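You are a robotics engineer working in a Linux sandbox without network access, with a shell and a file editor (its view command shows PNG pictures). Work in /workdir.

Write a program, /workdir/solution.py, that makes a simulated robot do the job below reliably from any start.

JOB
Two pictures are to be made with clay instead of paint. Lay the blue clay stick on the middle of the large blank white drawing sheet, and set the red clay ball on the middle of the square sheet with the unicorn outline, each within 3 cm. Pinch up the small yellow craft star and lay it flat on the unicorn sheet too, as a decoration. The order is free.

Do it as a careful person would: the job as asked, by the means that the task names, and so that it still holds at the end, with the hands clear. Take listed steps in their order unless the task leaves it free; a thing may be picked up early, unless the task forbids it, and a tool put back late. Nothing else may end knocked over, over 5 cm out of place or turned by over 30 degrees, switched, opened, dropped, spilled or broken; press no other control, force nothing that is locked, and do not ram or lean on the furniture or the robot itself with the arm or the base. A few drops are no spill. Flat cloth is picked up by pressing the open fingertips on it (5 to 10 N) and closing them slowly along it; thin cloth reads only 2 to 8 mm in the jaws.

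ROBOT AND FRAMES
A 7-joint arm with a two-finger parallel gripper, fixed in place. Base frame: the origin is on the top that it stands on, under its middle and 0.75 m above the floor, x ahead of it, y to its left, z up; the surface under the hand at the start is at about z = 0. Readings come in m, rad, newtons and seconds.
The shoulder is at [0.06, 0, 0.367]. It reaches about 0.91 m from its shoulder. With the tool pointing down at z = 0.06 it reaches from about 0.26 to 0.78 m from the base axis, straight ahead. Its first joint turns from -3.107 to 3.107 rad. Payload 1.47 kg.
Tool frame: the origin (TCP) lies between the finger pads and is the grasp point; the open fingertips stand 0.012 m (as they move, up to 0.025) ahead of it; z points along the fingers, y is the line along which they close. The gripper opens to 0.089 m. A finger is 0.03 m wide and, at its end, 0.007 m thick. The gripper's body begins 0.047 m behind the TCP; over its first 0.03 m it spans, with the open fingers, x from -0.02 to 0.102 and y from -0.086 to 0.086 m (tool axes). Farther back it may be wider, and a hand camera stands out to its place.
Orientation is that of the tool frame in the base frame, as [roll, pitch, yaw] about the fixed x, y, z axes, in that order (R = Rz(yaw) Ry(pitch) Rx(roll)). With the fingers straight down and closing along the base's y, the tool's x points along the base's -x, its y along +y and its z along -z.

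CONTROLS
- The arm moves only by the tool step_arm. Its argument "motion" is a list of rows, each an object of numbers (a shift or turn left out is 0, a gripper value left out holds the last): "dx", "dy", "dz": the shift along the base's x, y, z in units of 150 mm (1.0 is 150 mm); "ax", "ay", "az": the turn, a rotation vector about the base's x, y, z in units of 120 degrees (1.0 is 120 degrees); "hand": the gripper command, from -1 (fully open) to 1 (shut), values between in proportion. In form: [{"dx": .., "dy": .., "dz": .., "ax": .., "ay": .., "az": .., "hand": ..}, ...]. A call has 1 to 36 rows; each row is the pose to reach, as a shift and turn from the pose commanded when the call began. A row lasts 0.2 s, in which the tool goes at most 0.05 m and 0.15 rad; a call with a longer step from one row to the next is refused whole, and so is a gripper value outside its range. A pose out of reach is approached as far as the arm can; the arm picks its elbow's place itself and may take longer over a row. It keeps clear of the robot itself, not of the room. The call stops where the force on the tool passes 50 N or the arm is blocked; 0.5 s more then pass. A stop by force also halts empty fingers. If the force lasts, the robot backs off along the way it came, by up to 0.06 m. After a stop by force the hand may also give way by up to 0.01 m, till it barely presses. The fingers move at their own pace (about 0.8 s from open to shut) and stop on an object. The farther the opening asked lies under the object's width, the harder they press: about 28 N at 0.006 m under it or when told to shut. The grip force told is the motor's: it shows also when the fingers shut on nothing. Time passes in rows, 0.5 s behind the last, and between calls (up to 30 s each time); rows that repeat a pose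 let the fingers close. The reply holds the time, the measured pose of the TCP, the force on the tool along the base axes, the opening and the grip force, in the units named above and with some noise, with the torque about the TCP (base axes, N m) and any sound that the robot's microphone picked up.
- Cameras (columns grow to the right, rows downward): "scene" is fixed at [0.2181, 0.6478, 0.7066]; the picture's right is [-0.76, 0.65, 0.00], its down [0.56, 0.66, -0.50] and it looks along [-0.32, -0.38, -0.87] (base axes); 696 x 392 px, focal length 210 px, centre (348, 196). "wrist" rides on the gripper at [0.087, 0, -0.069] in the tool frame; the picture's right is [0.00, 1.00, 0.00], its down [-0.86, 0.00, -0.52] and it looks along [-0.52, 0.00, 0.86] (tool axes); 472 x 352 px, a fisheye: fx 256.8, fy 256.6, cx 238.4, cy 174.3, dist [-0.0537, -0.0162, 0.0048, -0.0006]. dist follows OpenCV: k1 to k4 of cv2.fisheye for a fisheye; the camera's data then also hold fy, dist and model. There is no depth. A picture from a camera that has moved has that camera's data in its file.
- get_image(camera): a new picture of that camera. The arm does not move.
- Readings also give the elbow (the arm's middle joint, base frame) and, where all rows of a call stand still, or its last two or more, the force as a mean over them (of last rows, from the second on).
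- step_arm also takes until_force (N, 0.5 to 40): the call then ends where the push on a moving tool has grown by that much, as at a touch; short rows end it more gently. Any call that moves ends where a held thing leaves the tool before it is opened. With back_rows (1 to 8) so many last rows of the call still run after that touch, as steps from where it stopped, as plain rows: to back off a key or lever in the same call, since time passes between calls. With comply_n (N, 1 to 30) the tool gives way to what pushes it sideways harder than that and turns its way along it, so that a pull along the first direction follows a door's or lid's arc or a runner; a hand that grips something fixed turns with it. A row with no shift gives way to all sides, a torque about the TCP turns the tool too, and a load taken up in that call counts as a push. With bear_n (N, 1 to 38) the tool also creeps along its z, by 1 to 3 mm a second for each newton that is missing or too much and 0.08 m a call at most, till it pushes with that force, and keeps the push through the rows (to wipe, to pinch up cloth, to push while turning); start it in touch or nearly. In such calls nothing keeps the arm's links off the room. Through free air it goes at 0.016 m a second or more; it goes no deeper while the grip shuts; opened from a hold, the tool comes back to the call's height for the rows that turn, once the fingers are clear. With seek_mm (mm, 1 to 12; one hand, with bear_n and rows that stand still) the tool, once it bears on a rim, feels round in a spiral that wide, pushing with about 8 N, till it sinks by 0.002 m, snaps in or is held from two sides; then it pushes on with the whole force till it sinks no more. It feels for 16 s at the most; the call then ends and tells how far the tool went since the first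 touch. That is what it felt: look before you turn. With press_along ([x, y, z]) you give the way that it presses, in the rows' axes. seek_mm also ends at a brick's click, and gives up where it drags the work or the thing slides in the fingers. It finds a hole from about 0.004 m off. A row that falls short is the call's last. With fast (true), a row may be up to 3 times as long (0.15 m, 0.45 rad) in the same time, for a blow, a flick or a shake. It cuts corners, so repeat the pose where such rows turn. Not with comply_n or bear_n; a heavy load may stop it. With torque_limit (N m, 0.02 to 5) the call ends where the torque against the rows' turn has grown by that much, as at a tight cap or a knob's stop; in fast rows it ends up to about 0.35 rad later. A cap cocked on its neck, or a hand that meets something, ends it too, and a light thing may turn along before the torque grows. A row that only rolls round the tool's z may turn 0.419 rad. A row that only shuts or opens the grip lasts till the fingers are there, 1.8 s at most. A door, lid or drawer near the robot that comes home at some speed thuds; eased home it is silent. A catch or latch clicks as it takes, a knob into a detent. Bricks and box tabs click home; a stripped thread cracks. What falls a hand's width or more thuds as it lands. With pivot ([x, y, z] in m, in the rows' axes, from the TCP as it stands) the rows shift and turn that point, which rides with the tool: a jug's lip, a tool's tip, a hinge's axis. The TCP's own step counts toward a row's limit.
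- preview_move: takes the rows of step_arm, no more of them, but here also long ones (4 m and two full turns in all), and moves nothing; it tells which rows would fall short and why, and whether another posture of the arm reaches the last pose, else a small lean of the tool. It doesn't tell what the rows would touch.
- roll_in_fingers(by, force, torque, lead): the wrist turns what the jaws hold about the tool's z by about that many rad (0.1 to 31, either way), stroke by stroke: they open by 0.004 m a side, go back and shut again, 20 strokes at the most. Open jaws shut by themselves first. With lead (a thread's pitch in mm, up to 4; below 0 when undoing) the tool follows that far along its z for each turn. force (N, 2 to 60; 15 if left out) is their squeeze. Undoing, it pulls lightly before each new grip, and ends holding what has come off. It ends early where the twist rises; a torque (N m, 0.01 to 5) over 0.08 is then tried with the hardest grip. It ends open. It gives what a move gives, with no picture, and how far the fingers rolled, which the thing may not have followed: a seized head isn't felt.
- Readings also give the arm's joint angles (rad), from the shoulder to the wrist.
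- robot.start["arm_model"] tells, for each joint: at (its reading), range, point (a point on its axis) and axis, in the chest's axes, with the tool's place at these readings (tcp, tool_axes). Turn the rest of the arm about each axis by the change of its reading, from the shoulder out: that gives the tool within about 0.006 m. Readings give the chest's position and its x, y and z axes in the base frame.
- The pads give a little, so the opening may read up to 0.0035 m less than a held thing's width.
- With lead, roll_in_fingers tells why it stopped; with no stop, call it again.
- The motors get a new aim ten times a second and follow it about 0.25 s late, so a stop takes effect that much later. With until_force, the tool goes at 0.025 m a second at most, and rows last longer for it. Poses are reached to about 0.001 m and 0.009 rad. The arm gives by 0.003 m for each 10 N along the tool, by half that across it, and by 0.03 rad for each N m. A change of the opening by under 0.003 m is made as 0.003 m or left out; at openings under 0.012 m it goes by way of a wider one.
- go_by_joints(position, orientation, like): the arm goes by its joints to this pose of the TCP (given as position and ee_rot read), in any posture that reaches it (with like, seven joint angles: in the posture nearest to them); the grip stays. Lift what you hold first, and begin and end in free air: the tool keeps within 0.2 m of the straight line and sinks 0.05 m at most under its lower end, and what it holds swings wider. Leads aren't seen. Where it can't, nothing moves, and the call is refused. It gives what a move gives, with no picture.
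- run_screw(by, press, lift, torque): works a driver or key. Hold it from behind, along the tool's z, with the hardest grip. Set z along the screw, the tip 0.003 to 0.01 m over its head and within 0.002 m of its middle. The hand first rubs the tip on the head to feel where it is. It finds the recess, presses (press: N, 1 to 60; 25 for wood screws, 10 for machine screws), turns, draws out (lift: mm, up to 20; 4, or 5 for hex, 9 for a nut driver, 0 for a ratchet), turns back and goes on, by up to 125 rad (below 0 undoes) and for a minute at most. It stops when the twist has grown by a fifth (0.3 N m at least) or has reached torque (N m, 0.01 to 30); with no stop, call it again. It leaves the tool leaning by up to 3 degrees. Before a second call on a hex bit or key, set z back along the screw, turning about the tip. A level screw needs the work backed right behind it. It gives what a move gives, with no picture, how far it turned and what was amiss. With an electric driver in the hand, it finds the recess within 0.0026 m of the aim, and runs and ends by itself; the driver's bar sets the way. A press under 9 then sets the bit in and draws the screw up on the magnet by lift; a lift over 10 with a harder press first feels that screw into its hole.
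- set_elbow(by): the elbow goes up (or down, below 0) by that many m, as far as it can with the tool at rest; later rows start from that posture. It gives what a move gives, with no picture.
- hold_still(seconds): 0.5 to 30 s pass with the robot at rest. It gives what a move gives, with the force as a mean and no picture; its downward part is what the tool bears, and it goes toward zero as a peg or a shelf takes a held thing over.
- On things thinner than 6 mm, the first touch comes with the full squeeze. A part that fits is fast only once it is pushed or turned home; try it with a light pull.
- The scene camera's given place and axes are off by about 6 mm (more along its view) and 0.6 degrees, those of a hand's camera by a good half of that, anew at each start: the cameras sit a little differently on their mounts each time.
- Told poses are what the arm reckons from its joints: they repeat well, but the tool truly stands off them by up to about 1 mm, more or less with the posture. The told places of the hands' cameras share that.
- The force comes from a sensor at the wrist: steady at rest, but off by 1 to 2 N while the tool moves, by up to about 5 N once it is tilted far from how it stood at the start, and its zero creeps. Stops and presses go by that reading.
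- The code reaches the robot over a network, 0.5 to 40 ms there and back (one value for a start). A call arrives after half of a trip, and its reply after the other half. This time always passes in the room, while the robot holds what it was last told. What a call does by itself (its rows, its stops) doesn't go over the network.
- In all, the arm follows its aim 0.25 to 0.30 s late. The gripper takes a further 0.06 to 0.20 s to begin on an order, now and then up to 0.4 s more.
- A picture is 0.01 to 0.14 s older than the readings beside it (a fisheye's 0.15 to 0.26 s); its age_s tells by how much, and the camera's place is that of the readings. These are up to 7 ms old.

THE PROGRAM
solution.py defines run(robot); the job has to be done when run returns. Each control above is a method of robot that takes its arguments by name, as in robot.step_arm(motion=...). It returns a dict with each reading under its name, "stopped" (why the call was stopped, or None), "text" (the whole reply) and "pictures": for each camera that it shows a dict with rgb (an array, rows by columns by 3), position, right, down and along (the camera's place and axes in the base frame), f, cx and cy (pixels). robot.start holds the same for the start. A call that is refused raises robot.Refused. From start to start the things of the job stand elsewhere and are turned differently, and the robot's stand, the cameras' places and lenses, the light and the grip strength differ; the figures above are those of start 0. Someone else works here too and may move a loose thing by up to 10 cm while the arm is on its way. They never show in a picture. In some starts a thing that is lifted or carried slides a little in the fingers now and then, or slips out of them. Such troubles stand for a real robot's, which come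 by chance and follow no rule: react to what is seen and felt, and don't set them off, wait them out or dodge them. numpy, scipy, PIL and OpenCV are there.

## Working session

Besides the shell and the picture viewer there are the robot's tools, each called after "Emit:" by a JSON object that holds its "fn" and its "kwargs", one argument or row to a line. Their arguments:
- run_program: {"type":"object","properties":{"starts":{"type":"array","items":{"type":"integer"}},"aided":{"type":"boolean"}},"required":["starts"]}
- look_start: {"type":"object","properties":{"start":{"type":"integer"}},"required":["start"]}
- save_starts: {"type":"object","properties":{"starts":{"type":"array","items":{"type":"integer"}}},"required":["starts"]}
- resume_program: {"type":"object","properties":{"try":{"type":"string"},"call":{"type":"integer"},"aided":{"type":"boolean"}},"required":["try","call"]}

Start 0 reads:
t: 0.0
position: [0.5329, -0.0391, 0.2399]
ee_rot: [-3.14, 0.003, 3.138]
force: [0.0, 0.0, 0.0]
torque: [0.0, 0.0, 0.0]
grip_width: 0.0888
grip_force: 0.1
joint angles: [-1.395, 0.747, 1.504, 2.1, -0.841, 1.147, -2.625]
elbow: [0.147, -0.1892, 0.58]
chest position: [-0.0001, -0.0002, 0.367]
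chest axes: [[1.0, 0.0, 0.0], [0.0, 1.0, 0.0], [0.0, 0.0, 1.0]]
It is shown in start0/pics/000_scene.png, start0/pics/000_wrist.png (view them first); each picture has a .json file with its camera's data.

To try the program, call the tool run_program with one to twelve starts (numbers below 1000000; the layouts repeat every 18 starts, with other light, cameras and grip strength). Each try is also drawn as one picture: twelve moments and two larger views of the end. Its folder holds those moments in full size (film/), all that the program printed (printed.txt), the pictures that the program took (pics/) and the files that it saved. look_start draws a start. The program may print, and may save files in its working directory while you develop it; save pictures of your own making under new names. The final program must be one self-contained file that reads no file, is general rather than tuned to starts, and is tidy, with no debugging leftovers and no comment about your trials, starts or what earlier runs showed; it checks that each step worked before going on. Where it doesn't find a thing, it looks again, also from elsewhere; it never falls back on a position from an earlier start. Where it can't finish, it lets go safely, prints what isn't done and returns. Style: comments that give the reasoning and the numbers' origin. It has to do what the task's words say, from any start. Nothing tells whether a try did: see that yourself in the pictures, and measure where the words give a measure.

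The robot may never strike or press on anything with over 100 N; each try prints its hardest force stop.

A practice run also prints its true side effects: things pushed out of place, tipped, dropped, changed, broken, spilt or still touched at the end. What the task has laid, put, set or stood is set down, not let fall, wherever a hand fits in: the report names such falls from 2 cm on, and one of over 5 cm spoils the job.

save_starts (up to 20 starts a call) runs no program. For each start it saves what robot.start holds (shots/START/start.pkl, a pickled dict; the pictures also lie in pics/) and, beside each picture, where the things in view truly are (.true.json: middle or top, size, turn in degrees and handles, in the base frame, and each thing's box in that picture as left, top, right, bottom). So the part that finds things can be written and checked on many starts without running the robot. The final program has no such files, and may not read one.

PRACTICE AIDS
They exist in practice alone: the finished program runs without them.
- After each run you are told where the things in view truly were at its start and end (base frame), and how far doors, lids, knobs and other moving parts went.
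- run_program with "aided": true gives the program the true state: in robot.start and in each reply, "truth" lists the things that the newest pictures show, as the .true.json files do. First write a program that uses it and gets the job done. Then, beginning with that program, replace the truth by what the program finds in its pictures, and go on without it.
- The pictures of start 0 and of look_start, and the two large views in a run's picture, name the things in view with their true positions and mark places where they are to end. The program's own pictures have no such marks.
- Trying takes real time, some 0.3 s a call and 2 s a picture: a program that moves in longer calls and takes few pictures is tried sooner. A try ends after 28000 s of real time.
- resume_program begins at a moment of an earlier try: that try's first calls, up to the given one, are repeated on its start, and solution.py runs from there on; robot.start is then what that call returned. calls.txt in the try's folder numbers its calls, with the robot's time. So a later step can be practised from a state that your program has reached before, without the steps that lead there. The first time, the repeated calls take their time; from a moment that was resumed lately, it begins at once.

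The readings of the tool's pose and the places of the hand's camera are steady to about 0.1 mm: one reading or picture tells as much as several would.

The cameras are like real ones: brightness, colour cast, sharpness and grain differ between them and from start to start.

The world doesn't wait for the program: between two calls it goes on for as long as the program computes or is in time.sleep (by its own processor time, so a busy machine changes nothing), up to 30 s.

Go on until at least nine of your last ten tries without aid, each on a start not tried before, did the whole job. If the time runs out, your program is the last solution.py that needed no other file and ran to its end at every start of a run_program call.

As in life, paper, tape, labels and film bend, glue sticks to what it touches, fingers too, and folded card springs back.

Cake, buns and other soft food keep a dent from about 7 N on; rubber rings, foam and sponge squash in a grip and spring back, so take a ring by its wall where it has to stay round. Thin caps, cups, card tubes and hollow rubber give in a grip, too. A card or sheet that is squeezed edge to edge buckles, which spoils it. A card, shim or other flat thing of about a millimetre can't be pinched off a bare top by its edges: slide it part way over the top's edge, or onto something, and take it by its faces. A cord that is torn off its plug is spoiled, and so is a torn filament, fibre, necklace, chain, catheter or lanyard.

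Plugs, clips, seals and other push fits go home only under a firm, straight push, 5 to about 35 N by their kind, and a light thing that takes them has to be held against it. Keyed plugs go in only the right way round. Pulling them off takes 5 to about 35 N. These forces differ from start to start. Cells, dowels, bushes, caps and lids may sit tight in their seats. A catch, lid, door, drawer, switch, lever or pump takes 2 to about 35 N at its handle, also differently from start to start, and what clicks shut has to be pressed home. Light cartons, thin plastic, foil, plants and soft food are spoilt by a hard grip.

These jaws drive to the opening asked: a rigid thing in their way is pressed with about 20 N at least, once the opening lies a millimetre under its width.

```bash
cd /workdir; ls -laR . | head -50; cat start0/pics/*.json
```

```text
.:
total 16
drwxr-xr-x  4 agent agent 4096 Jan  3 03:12 .
drwxr-xr-x 22 root  root  4096 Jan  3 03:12 ..
drwxr-xr-x  2 agent agent 4096 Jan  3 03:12 pics
drwxr-xr-x  3 agent agent 4096 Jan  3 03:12 start0

./pics:
total 8
drwxr-xr-x 2 agent agent 4096 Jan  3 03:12 .
drwxr-xr-x 4 agent agent 4096 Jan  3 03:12 ..

./start0:
total 12
drwxr-xr-x 3 agent agent 4096 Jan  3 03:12 .
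drwxr-xr-x 4 agent agent 4096 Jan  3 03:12 ..
drwxr-xr-x 2 agent agent 4096 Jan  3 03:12 pics

./start0/pics:
total 628
drwxr-xr-x 2 agent agent   4096 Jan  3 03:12 .
drwxr-xr-x 3 agent agent   4096 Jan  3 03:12 ..
-rw-r--r-- 1 agent agent    197 Jan  1  1970 000_scene.json
-rw-r--r-- 1 agent agent 380802 Jan  1  1970 000_scene.png
-rw-r--r-- 1 agent agent    275 Jan  1  1970 000_wrist.json
-rw-r--r-- 1 agent agent 241914 Jan  1  1970 000_wrist.png
{"position": [0.2181, 0.6478, 0.7066], "right": [-0.7612, 0.6485, 0.0], "down": [0.562, 0.6597, -0.4989], "along": [-0.3235, -0.3797, -0.8667], "f": 210.2, "cx": 348.0, "cy": 196.0, "age_s": 0.058}{"position": [0.4443, -0.0385, 0.308], "right": [0.0044, 1.0, -0.0029], "down": [0.8533, -0.0023, 0.5214], "along": [0.5214, -0.0048, -0.8533], "f": 256.8, "cx": 238.4, "cy": 174.3, "fy": 256.6, "dist": [-0.0537, -0.0162, 0.0048, -0.0006], "model": "fisheye", "age_s": 0.235}
```

View /workdir/start0/pics/000_scene.png

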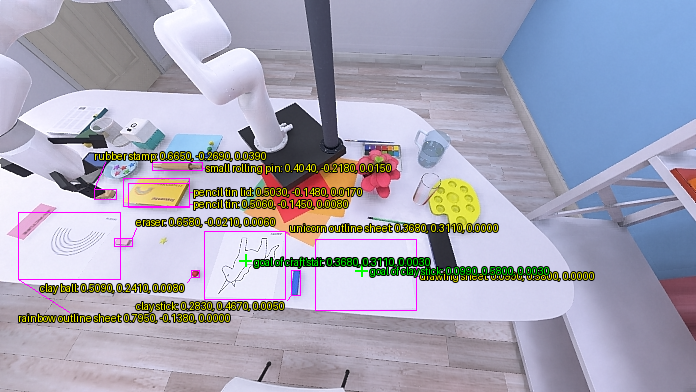

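View /workdir/start0/pics/000_wrist.png

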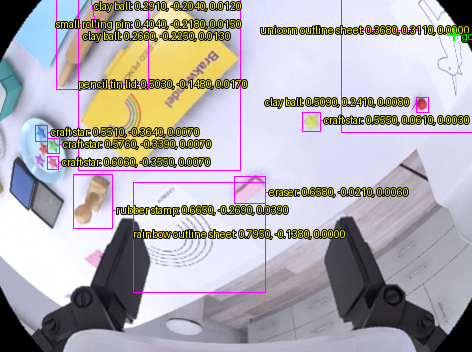

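Emit:
{"fn": "save_starts", "kwargs": {
  "starts": [0,1,2,3,4,5,6,7,8,9,10,11,12,13,14,15,16,17]
}}

```text
shots/0: start.pkl, pics/000_scene.true.json, pics/000_wrist.true.json
shots/1: start.pkl, pics/000_scene.true.json, pics/000_wrist.true.json
shots/2: start.pkl, pics/000_scene.true.json, pics/000_wrist.true.json
shots/3: start.pkl, pics/000_scene.true.json, pics/000_wrist.true.json
shots/4: start.pkl, pics/000_scene.true.json, pics/000_wrist.true.json
shots/5: start.pkl, pics/000_scene.true.json, pics/000_wrist.true.json
shots/6: start.pkl, pics/000_scene.true.json, pics/000_wrist.true.json
shots/7: start.pkl, pics/000_scene.true.json, pics/000_wrist.true.json
shots/8: start.pkl, pics/000_scene.true.json, pics/000_wrist.true.json
shots/9: start.pkl, pics/000_scene.true.json, pics/000_wrist.true.json
shots/10: start.pkl, pics/000_scene.true.json, pics/000_wrist.true.json
shots/11: start.pkl, pics/000_scene.true.json, pics/000_wrist.true.json
shots/12: start.pkl, pics/000_scene.true.json, pics/000_wrist.true.json
shots/13: start.pkl, pics/000_scene.true.json, pics/000_wrist.true.json
shots/14: start.pkl, pics/000_scene.true.json, pics/000_wrist.true.json
shots/15: start.pkl, pics/000_scene.true.json, pics/000_wrist.true.json
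shots/16: start.pkl, pics/000_scene.true.json, pics/000_wrist.true.json
shots/17: start.pkl, pics/000_scene.true.json, pics/000_wrist.true.json
```

```bash
cd /workdir; ls -R shots | head -30; nproc; free -g; python3 -c "import cv2,scipy,numpy,sys;print(cv2.__version__,scipy.__version__,numpy.__version__,sys.version)"; pip list 2>/dev/null | head -50
```

```text
shots:
0
1
10
11
12
13
14
15
16
17
2
3
4
5
6
7
8
9

shots/0:
pics
start.pkl

shots/0/pics:
000_scene.json
000_scene.png
000_scene.true.json
000_wrist.json
000_wrist.png
2
               total        used        free      shared  buff/cache   available
Mem:               3           0           3           0           0           3
Swap:              0           0           0
4.12.0 1.16.1 2.3.5 3.13.15 (main, Aug  5 2026, 12:25:43) [GCC 15.3.0]
```

```bash
cd /workdir; cat shots/0/pics/000_scene.true.json; echo; cat shots/0/pics/000_wrist.true.json; echo; python3 -c "
import pickle
s=pickle.load(open('shots/0/start.pkl','rb'))
for k,v in s.items():
    if k=='pictures':
        for c,p in v.items(): print(c,{a:(b if a!='rgb' else b.shape) for a,b in p.items()})
    else: print(k,repr(v))
"
```

```text
{"time_s": 0.0, "things": [{"name": "clay stick", "centre": [0.283, 0.467, 0.005], "corners": [[0.313, 0.487, 0.005], [0.298, 0.499, 0.005], [0.253, 0.446, 0.005], [0.268, 0.434, 0.005]], "top_z": 0.009, "box": [291, 270, 300, 295]}, {"name": "drawing sheet", "centre": [0.099, 0.58, 0.0], "corners": [[0.281, 0.567, 0.0], [0.052, 0.756, 0.0], [-0.082, 0.594, 0.0], [0.147, 0.405, 0.0]], "top_z": 0.0, "own_corners": [[0.147, 0.405, 0.0], [0.281, 0.567, 0.0], [0.052, 0.756, 0.0], [-0.082, 0.594, 0.0]], "lies_open": 1.0, "box": [315, 239, 416, 310]}, {"name": "clay ball", "centre": [0.509, 0.241, 0.008], "corners": [[0.517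, 0.245, 0.006], [0.504, 0.249, 0.006], [0.5, 0.236, 0.006], [0.513, 0.232, 0.011]], "top_z": 0.017, "box": [191, 270, 199, 277]}, {"name": "unicorn outline sheet", "centre": [0.368, 0.311, 0.0], "corners": [[0.516, 0.319, 0.0], [0.36, 0.459, 0.0], [0.219, 0.303, 0.001], [0.375, 0.163, 0.0]], "top_z": 0.001, "own_corners": [[0.219, 0.303, 0.001], [0.375, 0.163, 0.0], [0.516, 0.319, 0.0], [0.36, 0.459, 0.0]], "lies_open": 1.0, "box": [204, 231, 285, 299]}, {"name": "craft star", "centre": [0.555, 0.061, 0.003], "size": [0.026, 0.024, 0.006], "yaw": 157.0, "tilt": 0, "foot_top_z": [0.0, 0.006]}, {"name": "pencil tin lid", "centre": [0.503, -0.148, 0.017], "handles": [[0.463, -0.187, 0.018]], "moves": "turns", "axis": [-0.71, 0.71, 0.0], "pivot": [0.544, -0.106, 0.017], "now": -0.0, "shut_open": [0.0, 115.0], "box": [123, 178, 189, 206]}, {"name": "pencil tin", "centre": [0.506, -0.145, 0.008], "size": [0.196, 0.105, 0.016], "yaw": -45.0, "tilt": 0, "foot_top_z": [0.0, 0.016], "box": [128, 183, 189, 207]}, {"name": "eraser", "centre": [0.658, -0.021, 0.006], "size": [0.045, 0.02, 0.012], "yaw": -45.0, "tilt": 0, "foot_top_z": [0.0, 0.012], "box": [114, 238, 132, 246]}, {"name": "small rolling pin", "centre": [0.404, -0.218, 0.015], "size": [0.2, 0.03, 0.03], "yaw": -42.0, "tilt": 6, "foot_top_z": [-0.001, 0.031], "box": [152, 162, 202, 170]}, {"name": "rubber stamp", "centre": [0.665, -0.269, 0.039], "size": [0.062, 0.03, 0.078], "yaw": -35.0, "tilt": 0, "foot_top_z": [0.0, 0.078], "box": [94, 189, 116, 199]}, {"name": "rainbow outline sheet", "centre": [0.795, -0.138, 0.0], "corners": [[0.801, 0.011, 0.0], [0.647, -0.133, 0.0], [0.79, -0.286, 0.0], [0.944, -0.143, 0.0]], "top_z": 0.0, "own_corners": [[0.647, -0.133, 0.0], [0.79, -0.286, 0.0], [0.944, -0.143, 0.0], [0.801,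 0.011, 0.0]], "lies_open": 1.0, "box": [18, 212, 120, 279]}, {"name": "clay ball", "centre": [0.291, -0.204, 0.012], "corners": [[0.296, -0.195, 0.011], [0.282, -0.199, 0.01], [0.286, -0.212, 0.012], [0.299, -0.208, 0.014]], "top_z": 0.019}, {"name": "craft star", "centre": [0.576, -0.339, 0.007], "size": [0.026, 0.024, 0.006], "yaw": 29.0, "tilt": 0, "foot_top_z": [0.004, 0.01]}, {"name": "clay ball", "centre": [0.266, -0.225, 0.013], "corners": [[0.274, -0.219, 0.015], [0.259, -0.219, 0.015], [0.261, -0.232, 0.014], [0.274, -0.231, 0.012]], "top_z": 0.021}, {"name": "craft star", "centre": [0.606, -0.355, 0.007], "size": [0.026, 0.024, 0.006], "yaw": -8.0, "tilt": 0, "foot_top_z": [0.004, 0.01]}, {"name": "craft star", "centre": [0.551, -0.364, 0.007], "size": [0.026, 0.024, 0.006], "yaw": 66.0, "tilt": 0, "foot_top_z": [0.004, 0.01]}]}
{"time_s": 0.0, "things": [{"name": "clay stick", "centre": [0.283, 0.467, 0.005], "corners": [[0.313, 0.487, 0.005], [0.298, 0.499, 0.005], [0.253, 0.446, 0.005], [0.268, 0.434, 0.005]], "top_z": 0.009}, {"name": "drawing sheet", "centre": [0.099, 0.58, 0.0], "corners": [[0.281, 0.567, 0.0], [0.052, 0.756, 0.0], [-0.082, 0.594, 0.0], [0.147, 0.405, 0.0]], "top_z": 0.0, "own_corners": [[0.147, 0.405, 0.0], [0.281, 0.567, 0.0], [0.052, 0.756, 0.0], [-0.082, 0.594, 0.0]], "lies_open": 1.0}, {"name": "clay ball", "centre": [0.509, 0.241, 0.008], "corners": [[0.517, 0.245, 0.006], [0.504, 0.249, 0.006], [0.5, 0.236, 0.006], [0.513, 0.232, 0.011]], "top_z": 0.017, "box": [416, 97, 428, 112]}, {"name": "unicorn outline sheet", "centre": [0.368, 0.311, 0.0], "corners": [[0.516, 0.319, 0.0], [0.36, 0.459, 0.0], [0.219, 0.303, 0.001], [0.375, 0.163, 0.0]], "top_z": 0.001, "own_corners": [[0.219, 0.303, 0.001], [0.375, 0.163, 0.0], [0.516, 0.319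, 0.0], [0.36, 0.459, 0.0]], "lies_open": 1.0, "box": [341, -76, 502, 132]}, {"name": "craft star", "centre": [0.555, 0.061, 0.003], "size": [0.026, 0.024, 0.006], "yaw": 157.0, "tilt": 0, "foot_top_z": [0.0, 0.006], "box": [302, 112, 320, 131]}, {"name": "pencil tin lid", "centre": [0.503, -0.148, 0.017], "handles": [[0.463, -0.187, 0.018]], "moves": "turns", "axis": [-0.71, 0.71, 0.0], "pivot": [0.544, -0.106, 0.017], "now": -0.0, "shut_open": [0.0, 115.0], "box": [78, -5, 240, 170]}, {"name": "pencil tin", "centre": [0.506, -0.145, 0.008], "size": [0.196, 0.105, 0.016], "yaw": -45.0, "tilt": 0, "foot_top_z": [0.0, 0.016]}, {"name": "eraser", "centre": [0.658, -0.021, 0.006], "size": [0.045, 0.02, 0.012], "yaw": -45.0, "tilt": 0, "foot_top_z": [0.0, 0.012], "box": [234, 176, 265, 203]}, {"name": "small rolling pin", "centre": [0.404, -0.218, 0.015], "size": [0.2, 0.03, 0.03], "yaw": -42.0, "tilt": 6, "foot_top_z": [-0.001, 0.031], "box": [56, -43, 148, 89]}, {"name": "rubber stamp", "centre": [0.665, -0.269, 0.039], "size": [0.062, 0.03, 0.078], "yaw": -35.0, "tilt": 0, "foot_top_z": [0.0, 0.078], "box": [73, 174, 112, 228]}, {"name": "rainbow outline sheet", "centre": [0.795, -0.138, 0.0], "corners": [[0.801, 0.011, 0.0], [0.647, -0.133, 0.0], [0.79, -0.286, 0.0], [0.944, -0.143, 0.0]], "top_z": 0.0, "own_corners": [[0.647, -0.133, 0.0], [0.79, -0.286, 0.0], [0.944, -0.143, 0.0], [0.801, 0.011, 0.0]], "lies_open": 1.0, "box": [133, 182, 265, 292]}, {"name": "clay ball", "centre": [0.291, -0.204, 0.012], "corners": [[0.296, -0.195, 0.011], [0.282, -0.199, 0.01], [0.286, -0.212, 0.012], [0.299, -0.208, 0.014]], "top_z": 0.019, "box": [94, -58, 121, -38]}, {"name": "craft star", "centre": [0.576, -0.339, 0.007], "size": [0.026, 0.024, 0.006], "yaw": 29.0, "tilt": 0, "foot_top_z":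 [0.004, 0.01], "box": [47, 138, 59, 153]}, {"name": "clay ball", "centre": [0.266, -0.225, 0.013], "corners": [[0.274, -0.219, 0.015], [0.259, -0.219, 0.015], [0.261, -0.232, 0.014], [0.274, -0.231, 0.012]], "top_z": 0.021, "box": [83, -66, 110, -45]}, {"name": "craft star", "centre": [0.606, -0.355, 0.007], "size": [0.026, 0.024, 0.006], "yaw": -8.0, "tilt": 0, "foot_top_z": [0.004, 0.01], "box": [47, 156, 58, 169]}, {"name": "craft star", "centre": [0.551, -0.364, 0.007], "size": [0.026, 0.024, 0.006], "yaw": 66.0, "tilt": 0, "foot_top_z": [0.004, 0.01], "box": [35, 125, 47, 141]}]}
stopped None
text 't: 0.0\nposition: [0.5329, -0.0391, 0.2399]\nee_rot: [-3.14, 0.003, 3.138]\nforce: [0.0, 0.0, 0.0]\ntorque: [0.0, 0.0, 0.0]\ngrip_width: 0.0888\ngrip_force: 0.1\njoint angles: [-1.395, 0.747, 1.504, 2.1, -0.841, 1.147, -2.625]\nelbow: [0.147, -0.1892, 0.58]\nchest position: [-0.0001, -0.0002, 0.367]\nchest axes: [[1.0, 0.0, 0.0], [0.0, 1.0, 0.0], [0.0, 0.0, 1.0]]'
t 0.0
position [0.5329, -0.0391, 0.2399]
ee_rot [-3.14, 0.003, 3.138]
force [0.0, 0.0, 0.0]
torque [0.0, 0.0, 0.0]
grip_width 0.0888
grip_force 0.1
joint angles [-1.395, 0.747, 1.504, 2.1, -0.841, 1.147, -2.625]
elbow [0.147, -0.1892, 0.58]
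chest position [-0.0001, -0.0002, 0.367]
chest axes [[1.0, 0.0, 0.0], [0.0, 1.0, 0.0], [0.0, 0.0, 1.0]]
scene {'position': array([0.2181, 0.6478, 0.7066]), 'right': array([-0.7612,  0.6485,  0.    ]), 'down': array([ 0.562 ,  0.6597, -0.4989]), 'along': array([-0.3235, -0.3797, -0.8667]), 'f': 210.2, 'cx': 348.0, 'cy': 196.0, 'age_s': 0.058, 'rgb': (392, 696, 3)}
wrist {'position': array([ 0.4443, -0.0385,  0.308 ]), 'right': array([ 0.0044,  1.    , -0.0029]), 'down': array([ 0.8533, -0.0023,  0.5214]), 'along': array([ 0.5214, -0.0048, -0.8533]), 'f': 256.8, 'cx': 238.4, 'cy': 174.3, 'fy': 256.6, 'dist': array([-0.0537, -0.0162,  0.0048, -0.0006]), 'model': 'fisheye', 'age_s': 0.235, 'rgb': (352, 472, 3)}
arm_model {'at': [-1.39504, 0.74735, 1.50412, 2.09998, -0.84055, 1.14668, -2.62498], 'range': [[-3.05433, 3.05433], [-2.02458, 2.05949], [-3.05433, 3.05433], [-0.05236, 3.15905], [-3.05433, 3.05433], [-1.65806, 3.10669], [-3.05433, 3.05433]], 'point': [[0.06, 0.0, 0.0], [0.06, 0.0, 0.0], [0.0948, -0.1961, 0.2149], [0.1469, -0.1894, 0.2126], [0.466, -0.0762, 0.1197], [0.466, -0.0762, 0.1197], [0.5325, -0.0389, 0.0228]], 'axis': [[0.0, 0.0, 1.0], [0.9846, 0.1749, 0.0], [0.1189, -0.6692, 0.7335], [-0.0625, 0.7322, 0.6782], [0.7954, 0.447, -0.4094], [-0.4909, 0.8712, -0.0023], [0.0032, -0.0009, -1.0]], 'slides': [False, False, False, False, False, False, False], 'tcp': [0.533, -0.0391, -0.127], 'tool_axes': [[-1.0, 0.0035, -0.0032], [0.0035, 1.0, -0.0009], [0.0032, -0.0009, -1.0]]}
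```

```bash
cd /workdir; mkdir -p viz; python3 -c "
import pickle,cv2,numpy as np
for g in range(3):
    ims=[]
    for i in range(g*6,g*6+6):
        s=pickle.load(open(f'shots/{i}/start.pkl','rb'))
        im=s['pictures']['scene']['rgb'][:,:,::-1].copy()
        print(i,im.shape,s['pictures']['scene']['position'],s['pictures']['scene']['f'],s['position'],s['ee_rot'])
        im=cv2.resize(im,(696,392))
        cv2.putText(im,str(i),(5,25),0,1,(0,0,255),2)
        ims.append(im)
    cv2.imwrite(f'viz/sc{g}.png',np.vstack([np.hstack(ims[j:j+2]) for j in (0,2,4)]))
"
```

```text
0 (392, 696, 3) [0.2181 0.6478 0.7066] 210.2 [0.5329, -0.0391, 0.2399] [-3.14, 0.003, 3.138]
1 (392, 696, 3) [ 0.4025 -0.6456  0.5488] 269.7 [0.4609, -0.0444, 0.2937] [-3.142, 0.0, -3.141]
2 (392, 696, 3) [0.3976 0.4975 0.547 ] 267.0 [0.123, 0.4673, 0.2324] [3.142, 0.0, -3.141]
3 (392, 696, 3) [ 0.4019 -0.4964  0.5475] 236.1 [0.5214, 0.1169, 0.2229] [-3.141, 0.0, -3.142]
4 (392, 696, 3) [0.0488 0.6475 0.5466] 210.2 [0.4858, -0.1242, 0.2468] [3.142, 0.0, -3.14]
5 (392, 696, 3) [0.2185 0.6467 0.7071] 265.9 [0.4593, -0.0578, 0.2907] [3.141, 0.0, -3.14]
6 (392, 696, 3) [0.3989 0.6473 0.5466] 278.0 [0.2923, 0.2801, 0.2079] [3.141, 0.0, -3.14]
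7 (392, 696, 3) [ 0.3952 -0.4941  0.706 ] 307.5 [0.2489, 0.433, 0.2253] [3.138, 0.0, 3.14]
8 (392, 696, 3) [ 0.4009 -0.6452  0.5484] 271.7 [0.4691, 0.2545, 0.252] [-3.141, -0.002, 3.142]
9 (392, 696, 3) [0.0504 0.6473 0.7065] 233.6 [0.4624, 0.0114, 0.2714] [-3.141, 0.0, -3.142]
10 (392, 696, 3) [ 0.3993 -0.4954  0.5483] 321.3 [0.161, 0.4351, 0.2628] [-3.142, 0.0, -3.14]
11 (392, 696, 3) [0.3985 0.6461 0.5476] 279.4 [0.4615, -0.0322, 0.3008] [3.14, -0.002, -3.138]
12 (392, 696, 3) [0.3973 0.4976 0.5471] 282.7 [0.116, 0.3411, 0.3] [-3.141, 0.0, -3.14]
13 (392, 696, 3) [0.3988 0.4982 0.5463] 256.4 [0.2315, 0.4157, 0.2053] [3.142, 0.0, -3.142]
14 (392, 696, 3) [0.0526 0.5006 0.7065] 214.3 [0.4041, 0.3242, 0.2533] [3.142, 0.0, 3.14]
15 (392, 696, 3) [0.3977 0.6467 0.5474] 296.9 [0.1196, 0.4343, 0.2945] [3.141, 0.0, -3.14]
16 (392, 696, 3) [0.0516 0.6477 0.7065] 228.4 [0.4612, 0.041, 0.2719] [-3.14, 0.001, -3.141]
17 (392, 696, 3) [0.3987 0.6476 0.5466] 270.9 [0.2164, 0.4417, 0.2765] [3.14, 0.0, -3.138]
```

View /workdir/viz/sc0.png

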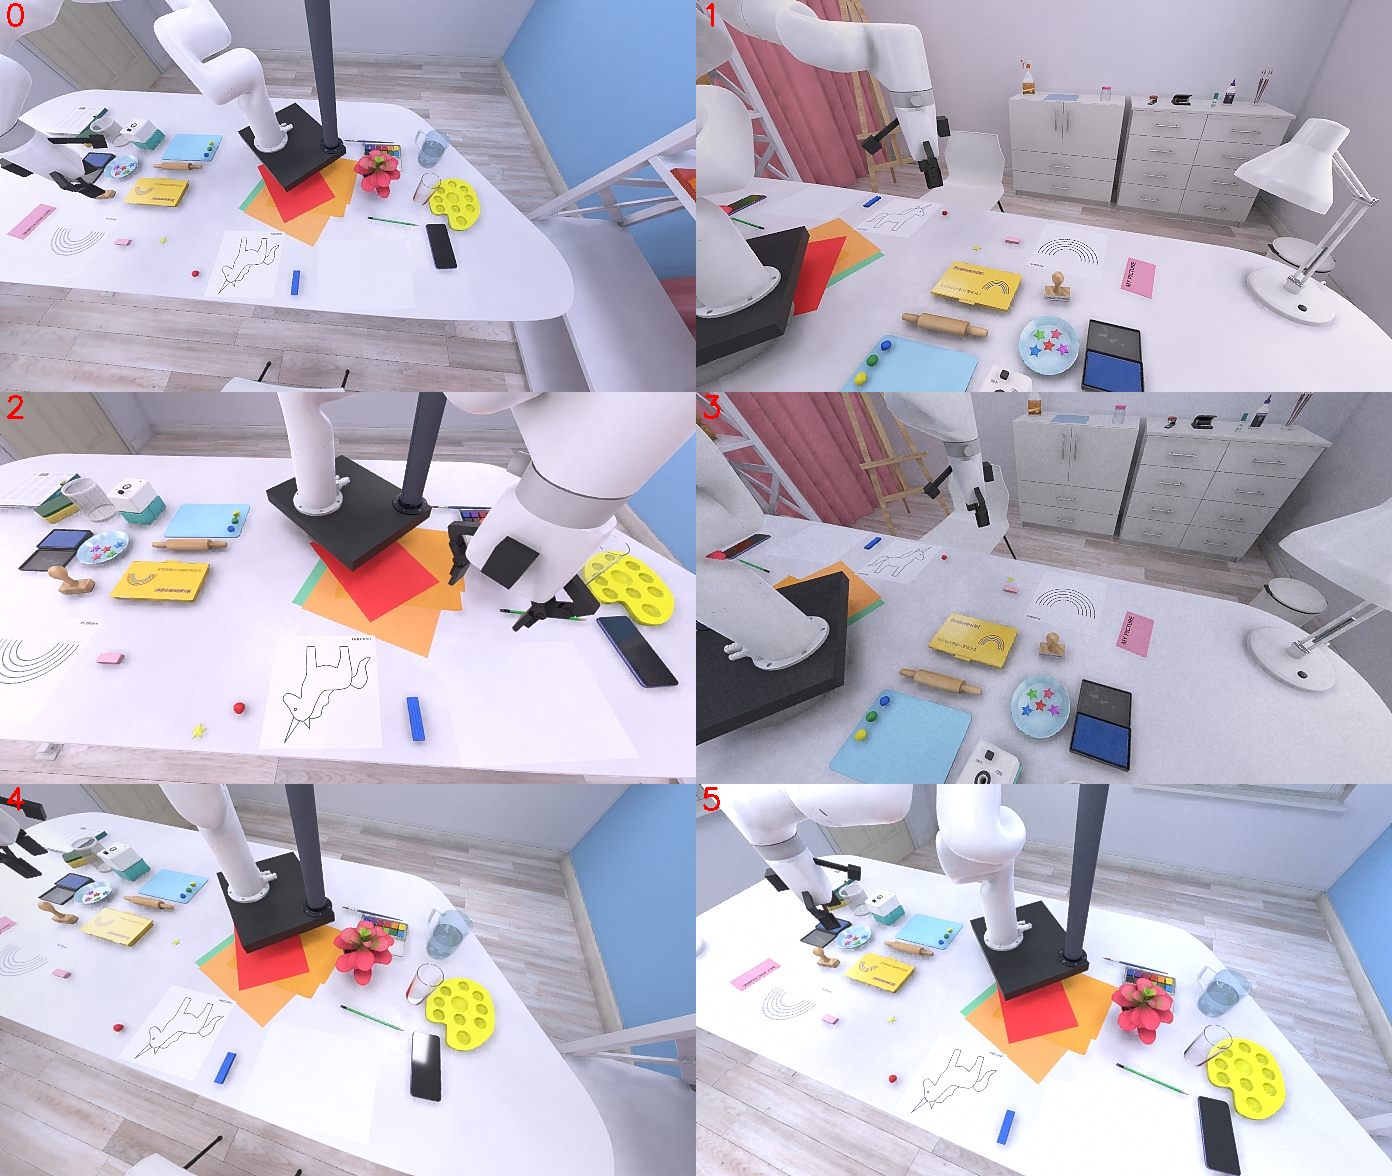

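View /workdir/viz/sc1.png

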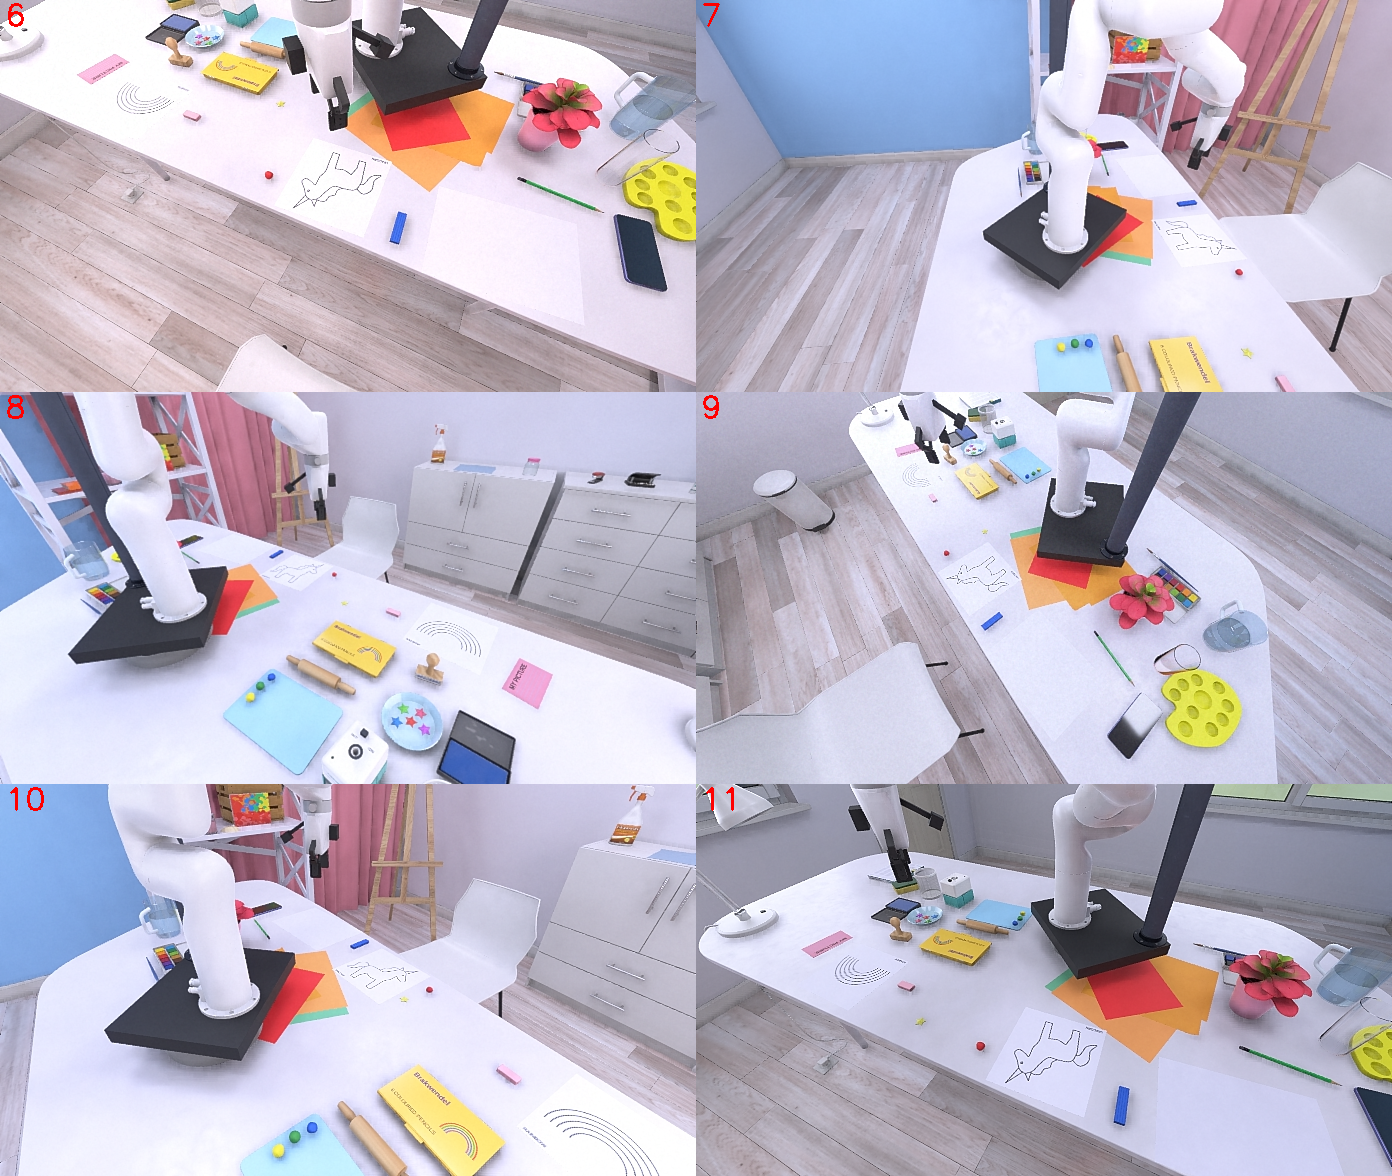

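View /workdir/viz/sc2.png

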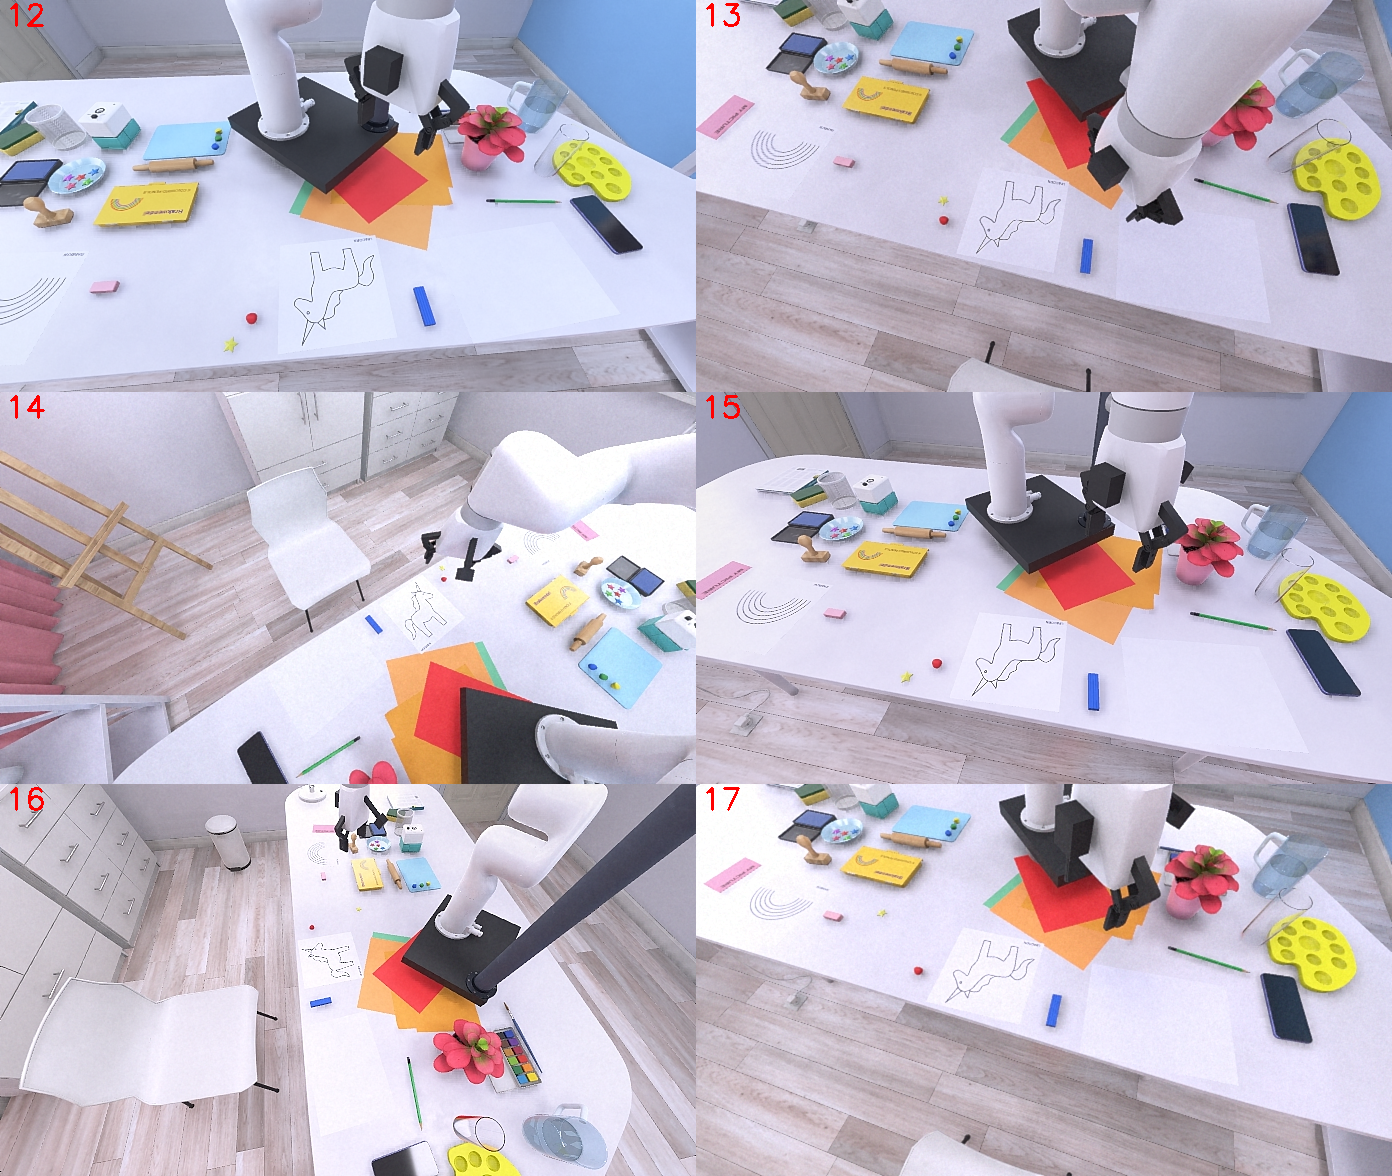

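```bash
cd /workdir; cat > layouts.py <<'E'
import json,numpy as np,sys
for i in range(18):
    T=json.load(open(f'shots/{i}/pics/000_scene.true.json'))['things']
    out=[]
    for t in T:
        n=t['name']
        if n in('clay stick','drawing sheet','unicorn outline sheet','rainbow outline sheet'):
            c=np.array(t.get('own_corners',t['corners']))
            e1=c[1]-c[0];e2=c[2]-c[1]
            out.append(f"{n[:7]} {t['centre']} {np.linalg.norm(e1):.3f}x{np.linalg.norm(e2):.3f} a={np.degrees(np.arctan2(e1[1],e1[0])):.0f}")
        elif n=='clay ball' and t['centre'][2]<0.011: out.append(f"ball {t['centre']} top {t['top_z']}")
        elif n=='craft star' and t['centre'][2]<0.005: out.append(f"star {t['centre']} {t['yaw']}")
        elif n=='eraser': out.append(f"eraser {t['centre']}")
    print(i,' | '.join(sorted(out)))
names=set()
for i in range(18):
    T=json.load(open(f'shots/{i}/pics/000_scene.true.json'))['things']
    names|={t['name'] for t in T}
print(names)
E
python3 layouts.py
```

```text
0 ball [0.509, 0.241, 0.008] top 0.017 | clay st [0.283, 0.467, 0.005] 0.019x0.070 a=141 | drawing [0.099, 0.58, 0.0] 0.210x0.297 a=50 | eraser [0.658, -0.021, 0.006] | rainbow [0.795, -0.138, 0.0] 0.209x0.210 a=-47 | star [0.555, 0.061, 0.003] 157.0 | unicorn [0.368, 0.311, 0.0] 0.210x0.210 a=-42
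1 ball [0.509, 0.241, 0.008] top 0.017 | clay st [0.283, 0.467, 0.005] 0.019x0.070 a=137 | drawing [0.099, 0.58, 0.0] 0.210x0.298 a=50 | eraser [0.658, -0.021, 0.006] | star [0.55, 0.006, 0.003] 131.0 | unicorn [0.368, 0.311, 0.0] 0.210x0.210 a=-42
2 ball [0.473, 0.276, 0.008] top 0.017 | clay st [0.247, 0.502, 0.005] 0.020x0.069 a=139 | drawing [0.064, 0.616, 0.0] 0.210x0.297 a=50 | star [0.547, 0.261, 0.003] 103.0 | unicorn [0.332, 0.347, 0.0] 0.210x0.210 a=-42
3 ball [0.403, 0.276, 0.008] top 0.017 | clay st [0.177, 0.502, 0.005] 0.020x0.070 a=139 | drawing [-0.007, 0.616, 0.0] 0.210x0.297 a=50 | eraser [0.552, 0.014, 0.006] | rainbow [0.689, -0.103, 0.0] 0.210x0.210 a=-47 | star [0.57, 0.061, 0.003] 62.0 | unicorn [0.262, 0.346, 0.0] 0.210x0.210 a=-42
4 ball [0.509, 0.241, 0.008] top 0.017 | clay st [0.283, 0.467, 0.005] 0.019x0.070 a=137 | drawing [0.099, 0.58, 0.0] 0.210x0.298 a=50 | eraser [0.658, -0.021, 0.006] | star [0.345, 0.002, 0.003] 18.0 | unicorn [0.368, 0.311, 0.0] 0.210x0.210 a=-42
5 ball [0.473, 0.276, 0.008] top 0.017 | clay st [0.247, 0.502, 0.005] 0.020x0.069 a=139 | drawing [0.064, 0.616, 0.0] 0.210x0.297 a=50 | eraser [0.622, 0.014, 0.006] | star [0.46, 0.09, 0.003] 104.0 | unicorn [0.332, 0.347, 0.0] 0.210x0.210 a=-42
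6 ball [0.438, 0.241, 0.008] top 0.017 | clay st [0.212, 0.467, 0.005] 0.020x0.070 a=139 | drawing [0.028, 0.58, 0.0] 0.210x0.297 a=50 | star [0.353, 0.014, 0.003] -156.0 | unicorn [0.297, 0.311, 0.0] 0.210x0.210 a=-42
7 ball [0.473, 0.276, 0.008] top 0.017 | clay st [0.247, 0.502, 0.005] 0.020x0.069 a=139 | drawing [0.064, 0.616, 0.0] 0.210x0.297 a=51 | star [0.543, 0.045, 0.003] -25.0 | unicorn [0.332, 0.346, 0.0] 0.210x0.210 a=-42
8 ball [0.509, 0.241, 0.008] top 0.017 | clay st [0.283, 0.467, 0.005] 0.019x0.070 a=137 | drawing [0.099, 0.58, 0.0] 0.210x0.298 a=50 | eraser [0.658, -0.021, 0.006] | star [0.515, 0.062, 0.003] -52.0 | unicorn [0.368, 0.311, 0.0] 0.210x0.210 a=-42
9 ball [0.473, 0.206, 0.008] top 0.017 | clay st [0.247, 0.431, 0.005] 0.019x0.069 a=141 | drawing [0.064, 0.545, 0.0] 0.210x0.297 a=50 | eraser [0.622, -0.056, 0.006] | rainbow [0.76, -0.173, 0.0] 0.209x0.210 a=-47 | star [0.364, 0.083, 0.003] -127.0 | unicorn [0.332, 0.276, 0.0] 0.210x0.210 a=-42
10 ball [0.509, 0.241, 0.008] top 0.017 | clay st [0.283, 0.467, 0.005] 0.019x0.070 a=137 | drawing [0.099, 0.58, 0.0] 0.210x0.298 a=50 | star [0.44, 0.196, 0.003] 179.0 | unicorn [0.368, 0.311, 0.0] 0.210x0.210 a=-42
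11 ball [0.402, 0.276, 0.008] top 0.017 | clay st [0.176, 0.502, 0.005] 0.019x0.070 a=137 | drawing [-0.007, 0.616, 0.0] 0.210x0.297 a=51 | eraser [0.552, 0.014, 0.006] | rainbow [0.689, -0.102, 0.0] 0.210x0.211 a=-47 | star [0.524, 0.149, 0.003] -30.0 | unicorn [0.261, 0.347, 0.0] 0.210x0.210 a=-42
12 ball [0.403, 0.276, 0.008] top 0.017 | clay st [0.177, 0.502, 0.005] 0.020x0.070 a=139 | drawing [-0.007, 0.616, 0.0] 0.210x0.297 a=50 | star [0.454, 0.283, 0.003] 161.0 | unicorn [0.262, 0.346, 0.0] 0.210x0.210 a=-42
13 ball [0.509, 0.241, 0.008] top 0.017 | clay st [0.283, 0.467, 0.005] 0.019x0.070 a=137 | drawing [0.099, 0.58, 0.0] 0.210x0.298 a=50 | star [0.493, 0.193, 0.003] 81.0 | unicorn [0.368, 0.311, 0.0] 0.210x0.210 a=-42
14 ball [0.509, 0.241, 0.008] top 0.017 | clay st [0.283, 0.467, 0.005] 0.019x0.070 a=137 | drawing [0.099, 0.58, 0.0] 0.210x0.298 a=50 | star [0.561, 0.245, 0.003] -10.0 | unicorn [0.368, 0.311, 0.0] 0.210x0.210 a=-42
15 ball [0.402, 0.276, 0.008] top 0.017 | clay st [0.176, 0.502, 0.005] 0.019x0.070 a=137 | drawing [-0.007, 0.616, 0.0] 0.210x0.297 a=51 | star [0.462, 0.266, 0.003] -97.0 | unicorn [0.261, 0.347, 0.0] 0.210x0.210 a=-42
16 ball [0.509, 0.241, 0.008] top 0.017 | clay st [0.283, 0.467, 0.005] 0.019x0.070 a=137 | drawing [0.099, 0.58, 0.0] 0.210x0.298 a=50 | eraser [0.658, -0.021, 0.006] | star [0.417, 0.046, 0.003] 27.0 | unicorn [0.368, 0.311, 0.0] 0.210x0.210 a=-42
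17 ball [0.509, 0.241, 0.008] top 0.017 | clay st [0.283, 0.467, 0.005] 0.019x0.070 a=137 | drawing [0.099, 0.58, 0.0] 0.210x0.298 a=50 | star [0.545, 0.021, 0.003] -118.0 | unicorn [0.368, 0.311, 0.0] 0.210x0.210 a=-42
{'pencil tin lid', 'artificial succulent', 'water glass', 'pencil', 'pale paper sheet', 'eraser', 'rainbow outline sheet', 'modelling board', 'sharpener switch', 'drawing sheet', 'unicorn outline sheet', 'paper sheet', 'pencil tin', 'clay stick', 'craft star', 'clay ball', 'small rolling pin', 'rubber stamp'}
```

```bash
cd /workdir; python3 -c "
import pickle,cv2,numpy as np
for g in range(2):
    ims=[]
    for i in range(g*9,g*9+9):
        s=pickle.load(open(f'shots/{i}/start.pkl','rb'))
        p=s['pictures']['wrist']
        im=p['rgb'][:,:,::-1].copy()
        print(i,im.shape,p['f'],p['cx'],p['cy'],p['dist'],s['joint angles'],s['chest position'],np.round(p['position']-s['position'],4),p['along'])
        cv2.putText(im,str(i),(5,25),0,1,(0,0,255),2)
        ims.append(im)
    cv2.imwrite(f'viz/wr{g}.png',np.vstack([np.hstack(ims[j:j+3]) for j in (0,3,6)]))
"
```

```text
0 (352, 472, 3) 256.8 238.4 174.3 [-0.0537 -0.0162  0.0048 -0.0006] [-1.395, 0.747, 1.504, 2.1, -0.841, 1.147, -2.625] [-0.0001, -0.0002, 0.367] [-0.0886  0.0006  0.0681] [ 0.5214 -0.0048 -0.8533]
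1 (352, 472, 3) 256.8 238.4 174.3 [-0.0537 -0.0162  0.0048 -0.0006] [-1.628, -0.885, 1.248, 2.269, 0.852, 1.349, 2.354] [-0.0001, -0.0, 0.3671] [-0.0887  0.0004  0.0682] [ 5.169e-01  4.000e-04 -8.561e-01]
2 (352, 472, 3) 256.8 238.4 174.3 [-0.0537 -0.0162  0.0048 -0.0006] [1.332, 0.129, 0.106, 2.176, -0.017, 0.838, -1.693] [0.0001, 0.0, 0.3669] [-0.0884  0.0002  0.0683] [ 0.5164  0.0017 -0.8564]
3 (352, 472, 3) 256.8 238.4 174.3 [-0.0537 -0.0162  0.0048 -0.0006] [-0.897, 0.414, 1.213, 2.149, -0.499, 0.904, -2.531] [0.0, -0.0, 0.367] [-0.0888  0.0001  0.0682] [ 5.164e-01  5.000e-04 -8.563e-01]
4 (352, 472, 3) 256.8 238.4 174.3 [-0.0537 -0.0162  0.0048 -0.0006] [-0.129, 0.017, -0.155, 2.265, 0.003, 0.859, 2.854] [-0.0002, 0.0, 0.3672] [-0.0886  0.      0.0685] [ 0.5159  0.0011 -0.8566]
5 (352, 472, 3) 256.8 238.4 174.3 [-0.0537 -0.0162  0.0048 -0.0006] [-1.681, -0.92, 1.255, 2.267, 0.881, 1.37, 2.297] [-0.0, -0.0, 0.367] [-0.0885  0.      0.0685] [ 0.5173  0.0028 -0.8558]
6 (352, 472, 3) 256.8 238.4 174.3 [-0.0537 -0.0162  0.0048 -0.0006] [0.777, -0.155, 0.103, 2.59, 0.026, 0.709, -2.283] [-0.0001, -0.0001, 0.3671] [-0.0885  0.0002  0.0683] [ 5.166e-01  6.000e-04 -8.563e-01]
7 (352, 472, 3) 256.8 238.4 174.3 [-0.0537 -0.0162  0.0048 -0.0006] [1.061, 0.141, 0.101, 2.183, -0.019, 0.815, -1.967] [-0.0, 0.0002, 0.3667] [-0.0885  0.0003  0.0683] [ 0.5181  0.0035 -0.8553]
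8 (352, 472, 3) 256.8 238.4 174.3 [-0.0537 -0.0162  0.0048 -0.0006] [0.124, 0.141, 0.445, 2.112, -0.077, 0.904, -2.529] [0.0, -0.0, 0.3668] [-0.0883  0.      0.0685] [ 5.166e-01 -2.000e-04 -8.562e-01]
9 (352, 472, 3) 256.8 238.4 174.3 [-0.0537 -0.0162  0.0048 -0.0006] [1.433, -0.62, -1.276, 2.334, -0.667, 1.114, -2.588] [0.0001, -0.0, 0.3669] [-0.0883  0.0003  0.0683] [ 5.169e-01  7.000e-04 -8.560e-01]
10 (352, 472, 3) 256.8 238.4 174.3 [-0.0537 -0.0162  0.0048 -0.0006] [1.239, 0.003, 0.103, 2.234, 0.0, 0.904, -1.799] [-0.0, -0.0001, 0.367] [-0.0887  0.      0.0681] [ 0.5178  0.0012 -0.8555]
11 (352, 472, 3) 256.8 238.4 174.3 [-0.0537 -0.0162  0.0048 -0.0006] [1.468, 1.051, -1.922, 2.238, 0.956, 1.499, 2.297] [0.0001, -0.0, 0.3669] [-0.0883 -0.0001  0.0683] [ 0.5155  0.0024 -0.8569]
12 (352, 472, 3) 256.8 238.4 174.3 [-0.0537 -0.0162  0.0048 -0.0006] [1.29, -0.394, 0.11, 2.506, 0.049, 1.028, -1.777] [-0.0001, 0.0001, 0.3671] [-0.0887  0.0001  0.0682] [ 0.5172  0.002  -0.8559]
13 (352, 472, 3) 256.8 238.4 174.3 [-0.0537 -0.0162  0.0048 -0.0006] [1.075, 0.113, 0.105, 2.286, -0.017, 0.742, -1.95] [-0.0001, 0.0001, 0.367] [-0.0888  0.0001  0.0681] [ 0.5171  0.0026 -0.856 ]
14 (352, 472, 3) 256.8 238.4 174.3 [-0.0537 -0.0162  0.0048 -0.0006] [0.63, 0.098, 0.127, 2.149, -0.016, 0.897, -2.374] [-0.0002, -0.0001, 0.367] [-0.0885  0.      0.0683] [ 5.154e-01  4.000e-04 -8.569e-01]
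15 (352, 472, 3) 256.8 238.4 174.3 [-0.0537 -0.0162  0.0048 -0.0006] [1.328, -0.068, 0.105, 2.215, 0.009, 0.995, -1.714] [-0.0002, 0.0, 0.3673] [-0.0887 -0.0001  0.0681] [ 0.5185  0.0017 -0.8551]
16 (352, 472, 3) 256.8 238.4 174.3 [-0.0537 -0.0162  0.0048 -0.0006] [1.473, -0.56, -1.26, 2.337, -0.613, 1.08, -2.559] [-0.0001, 0.0, 0.3671] [-0.0888  0.0002  0.0681] [ 0.518  -0.0028 -0.8553]
17 (352, 472, 3) 256.8 238.4 174.3 [-0.0537 -0.0162  0.0048 -0.0006] [1.131, 0.052, 0.099, 2.133, -0.007, 0.956, -1.909] [0.0001, 0.0002, 0.367] [-0.0886 -0.0002  0.0681] [ 0.5175  0.0018 -0.8557]
```

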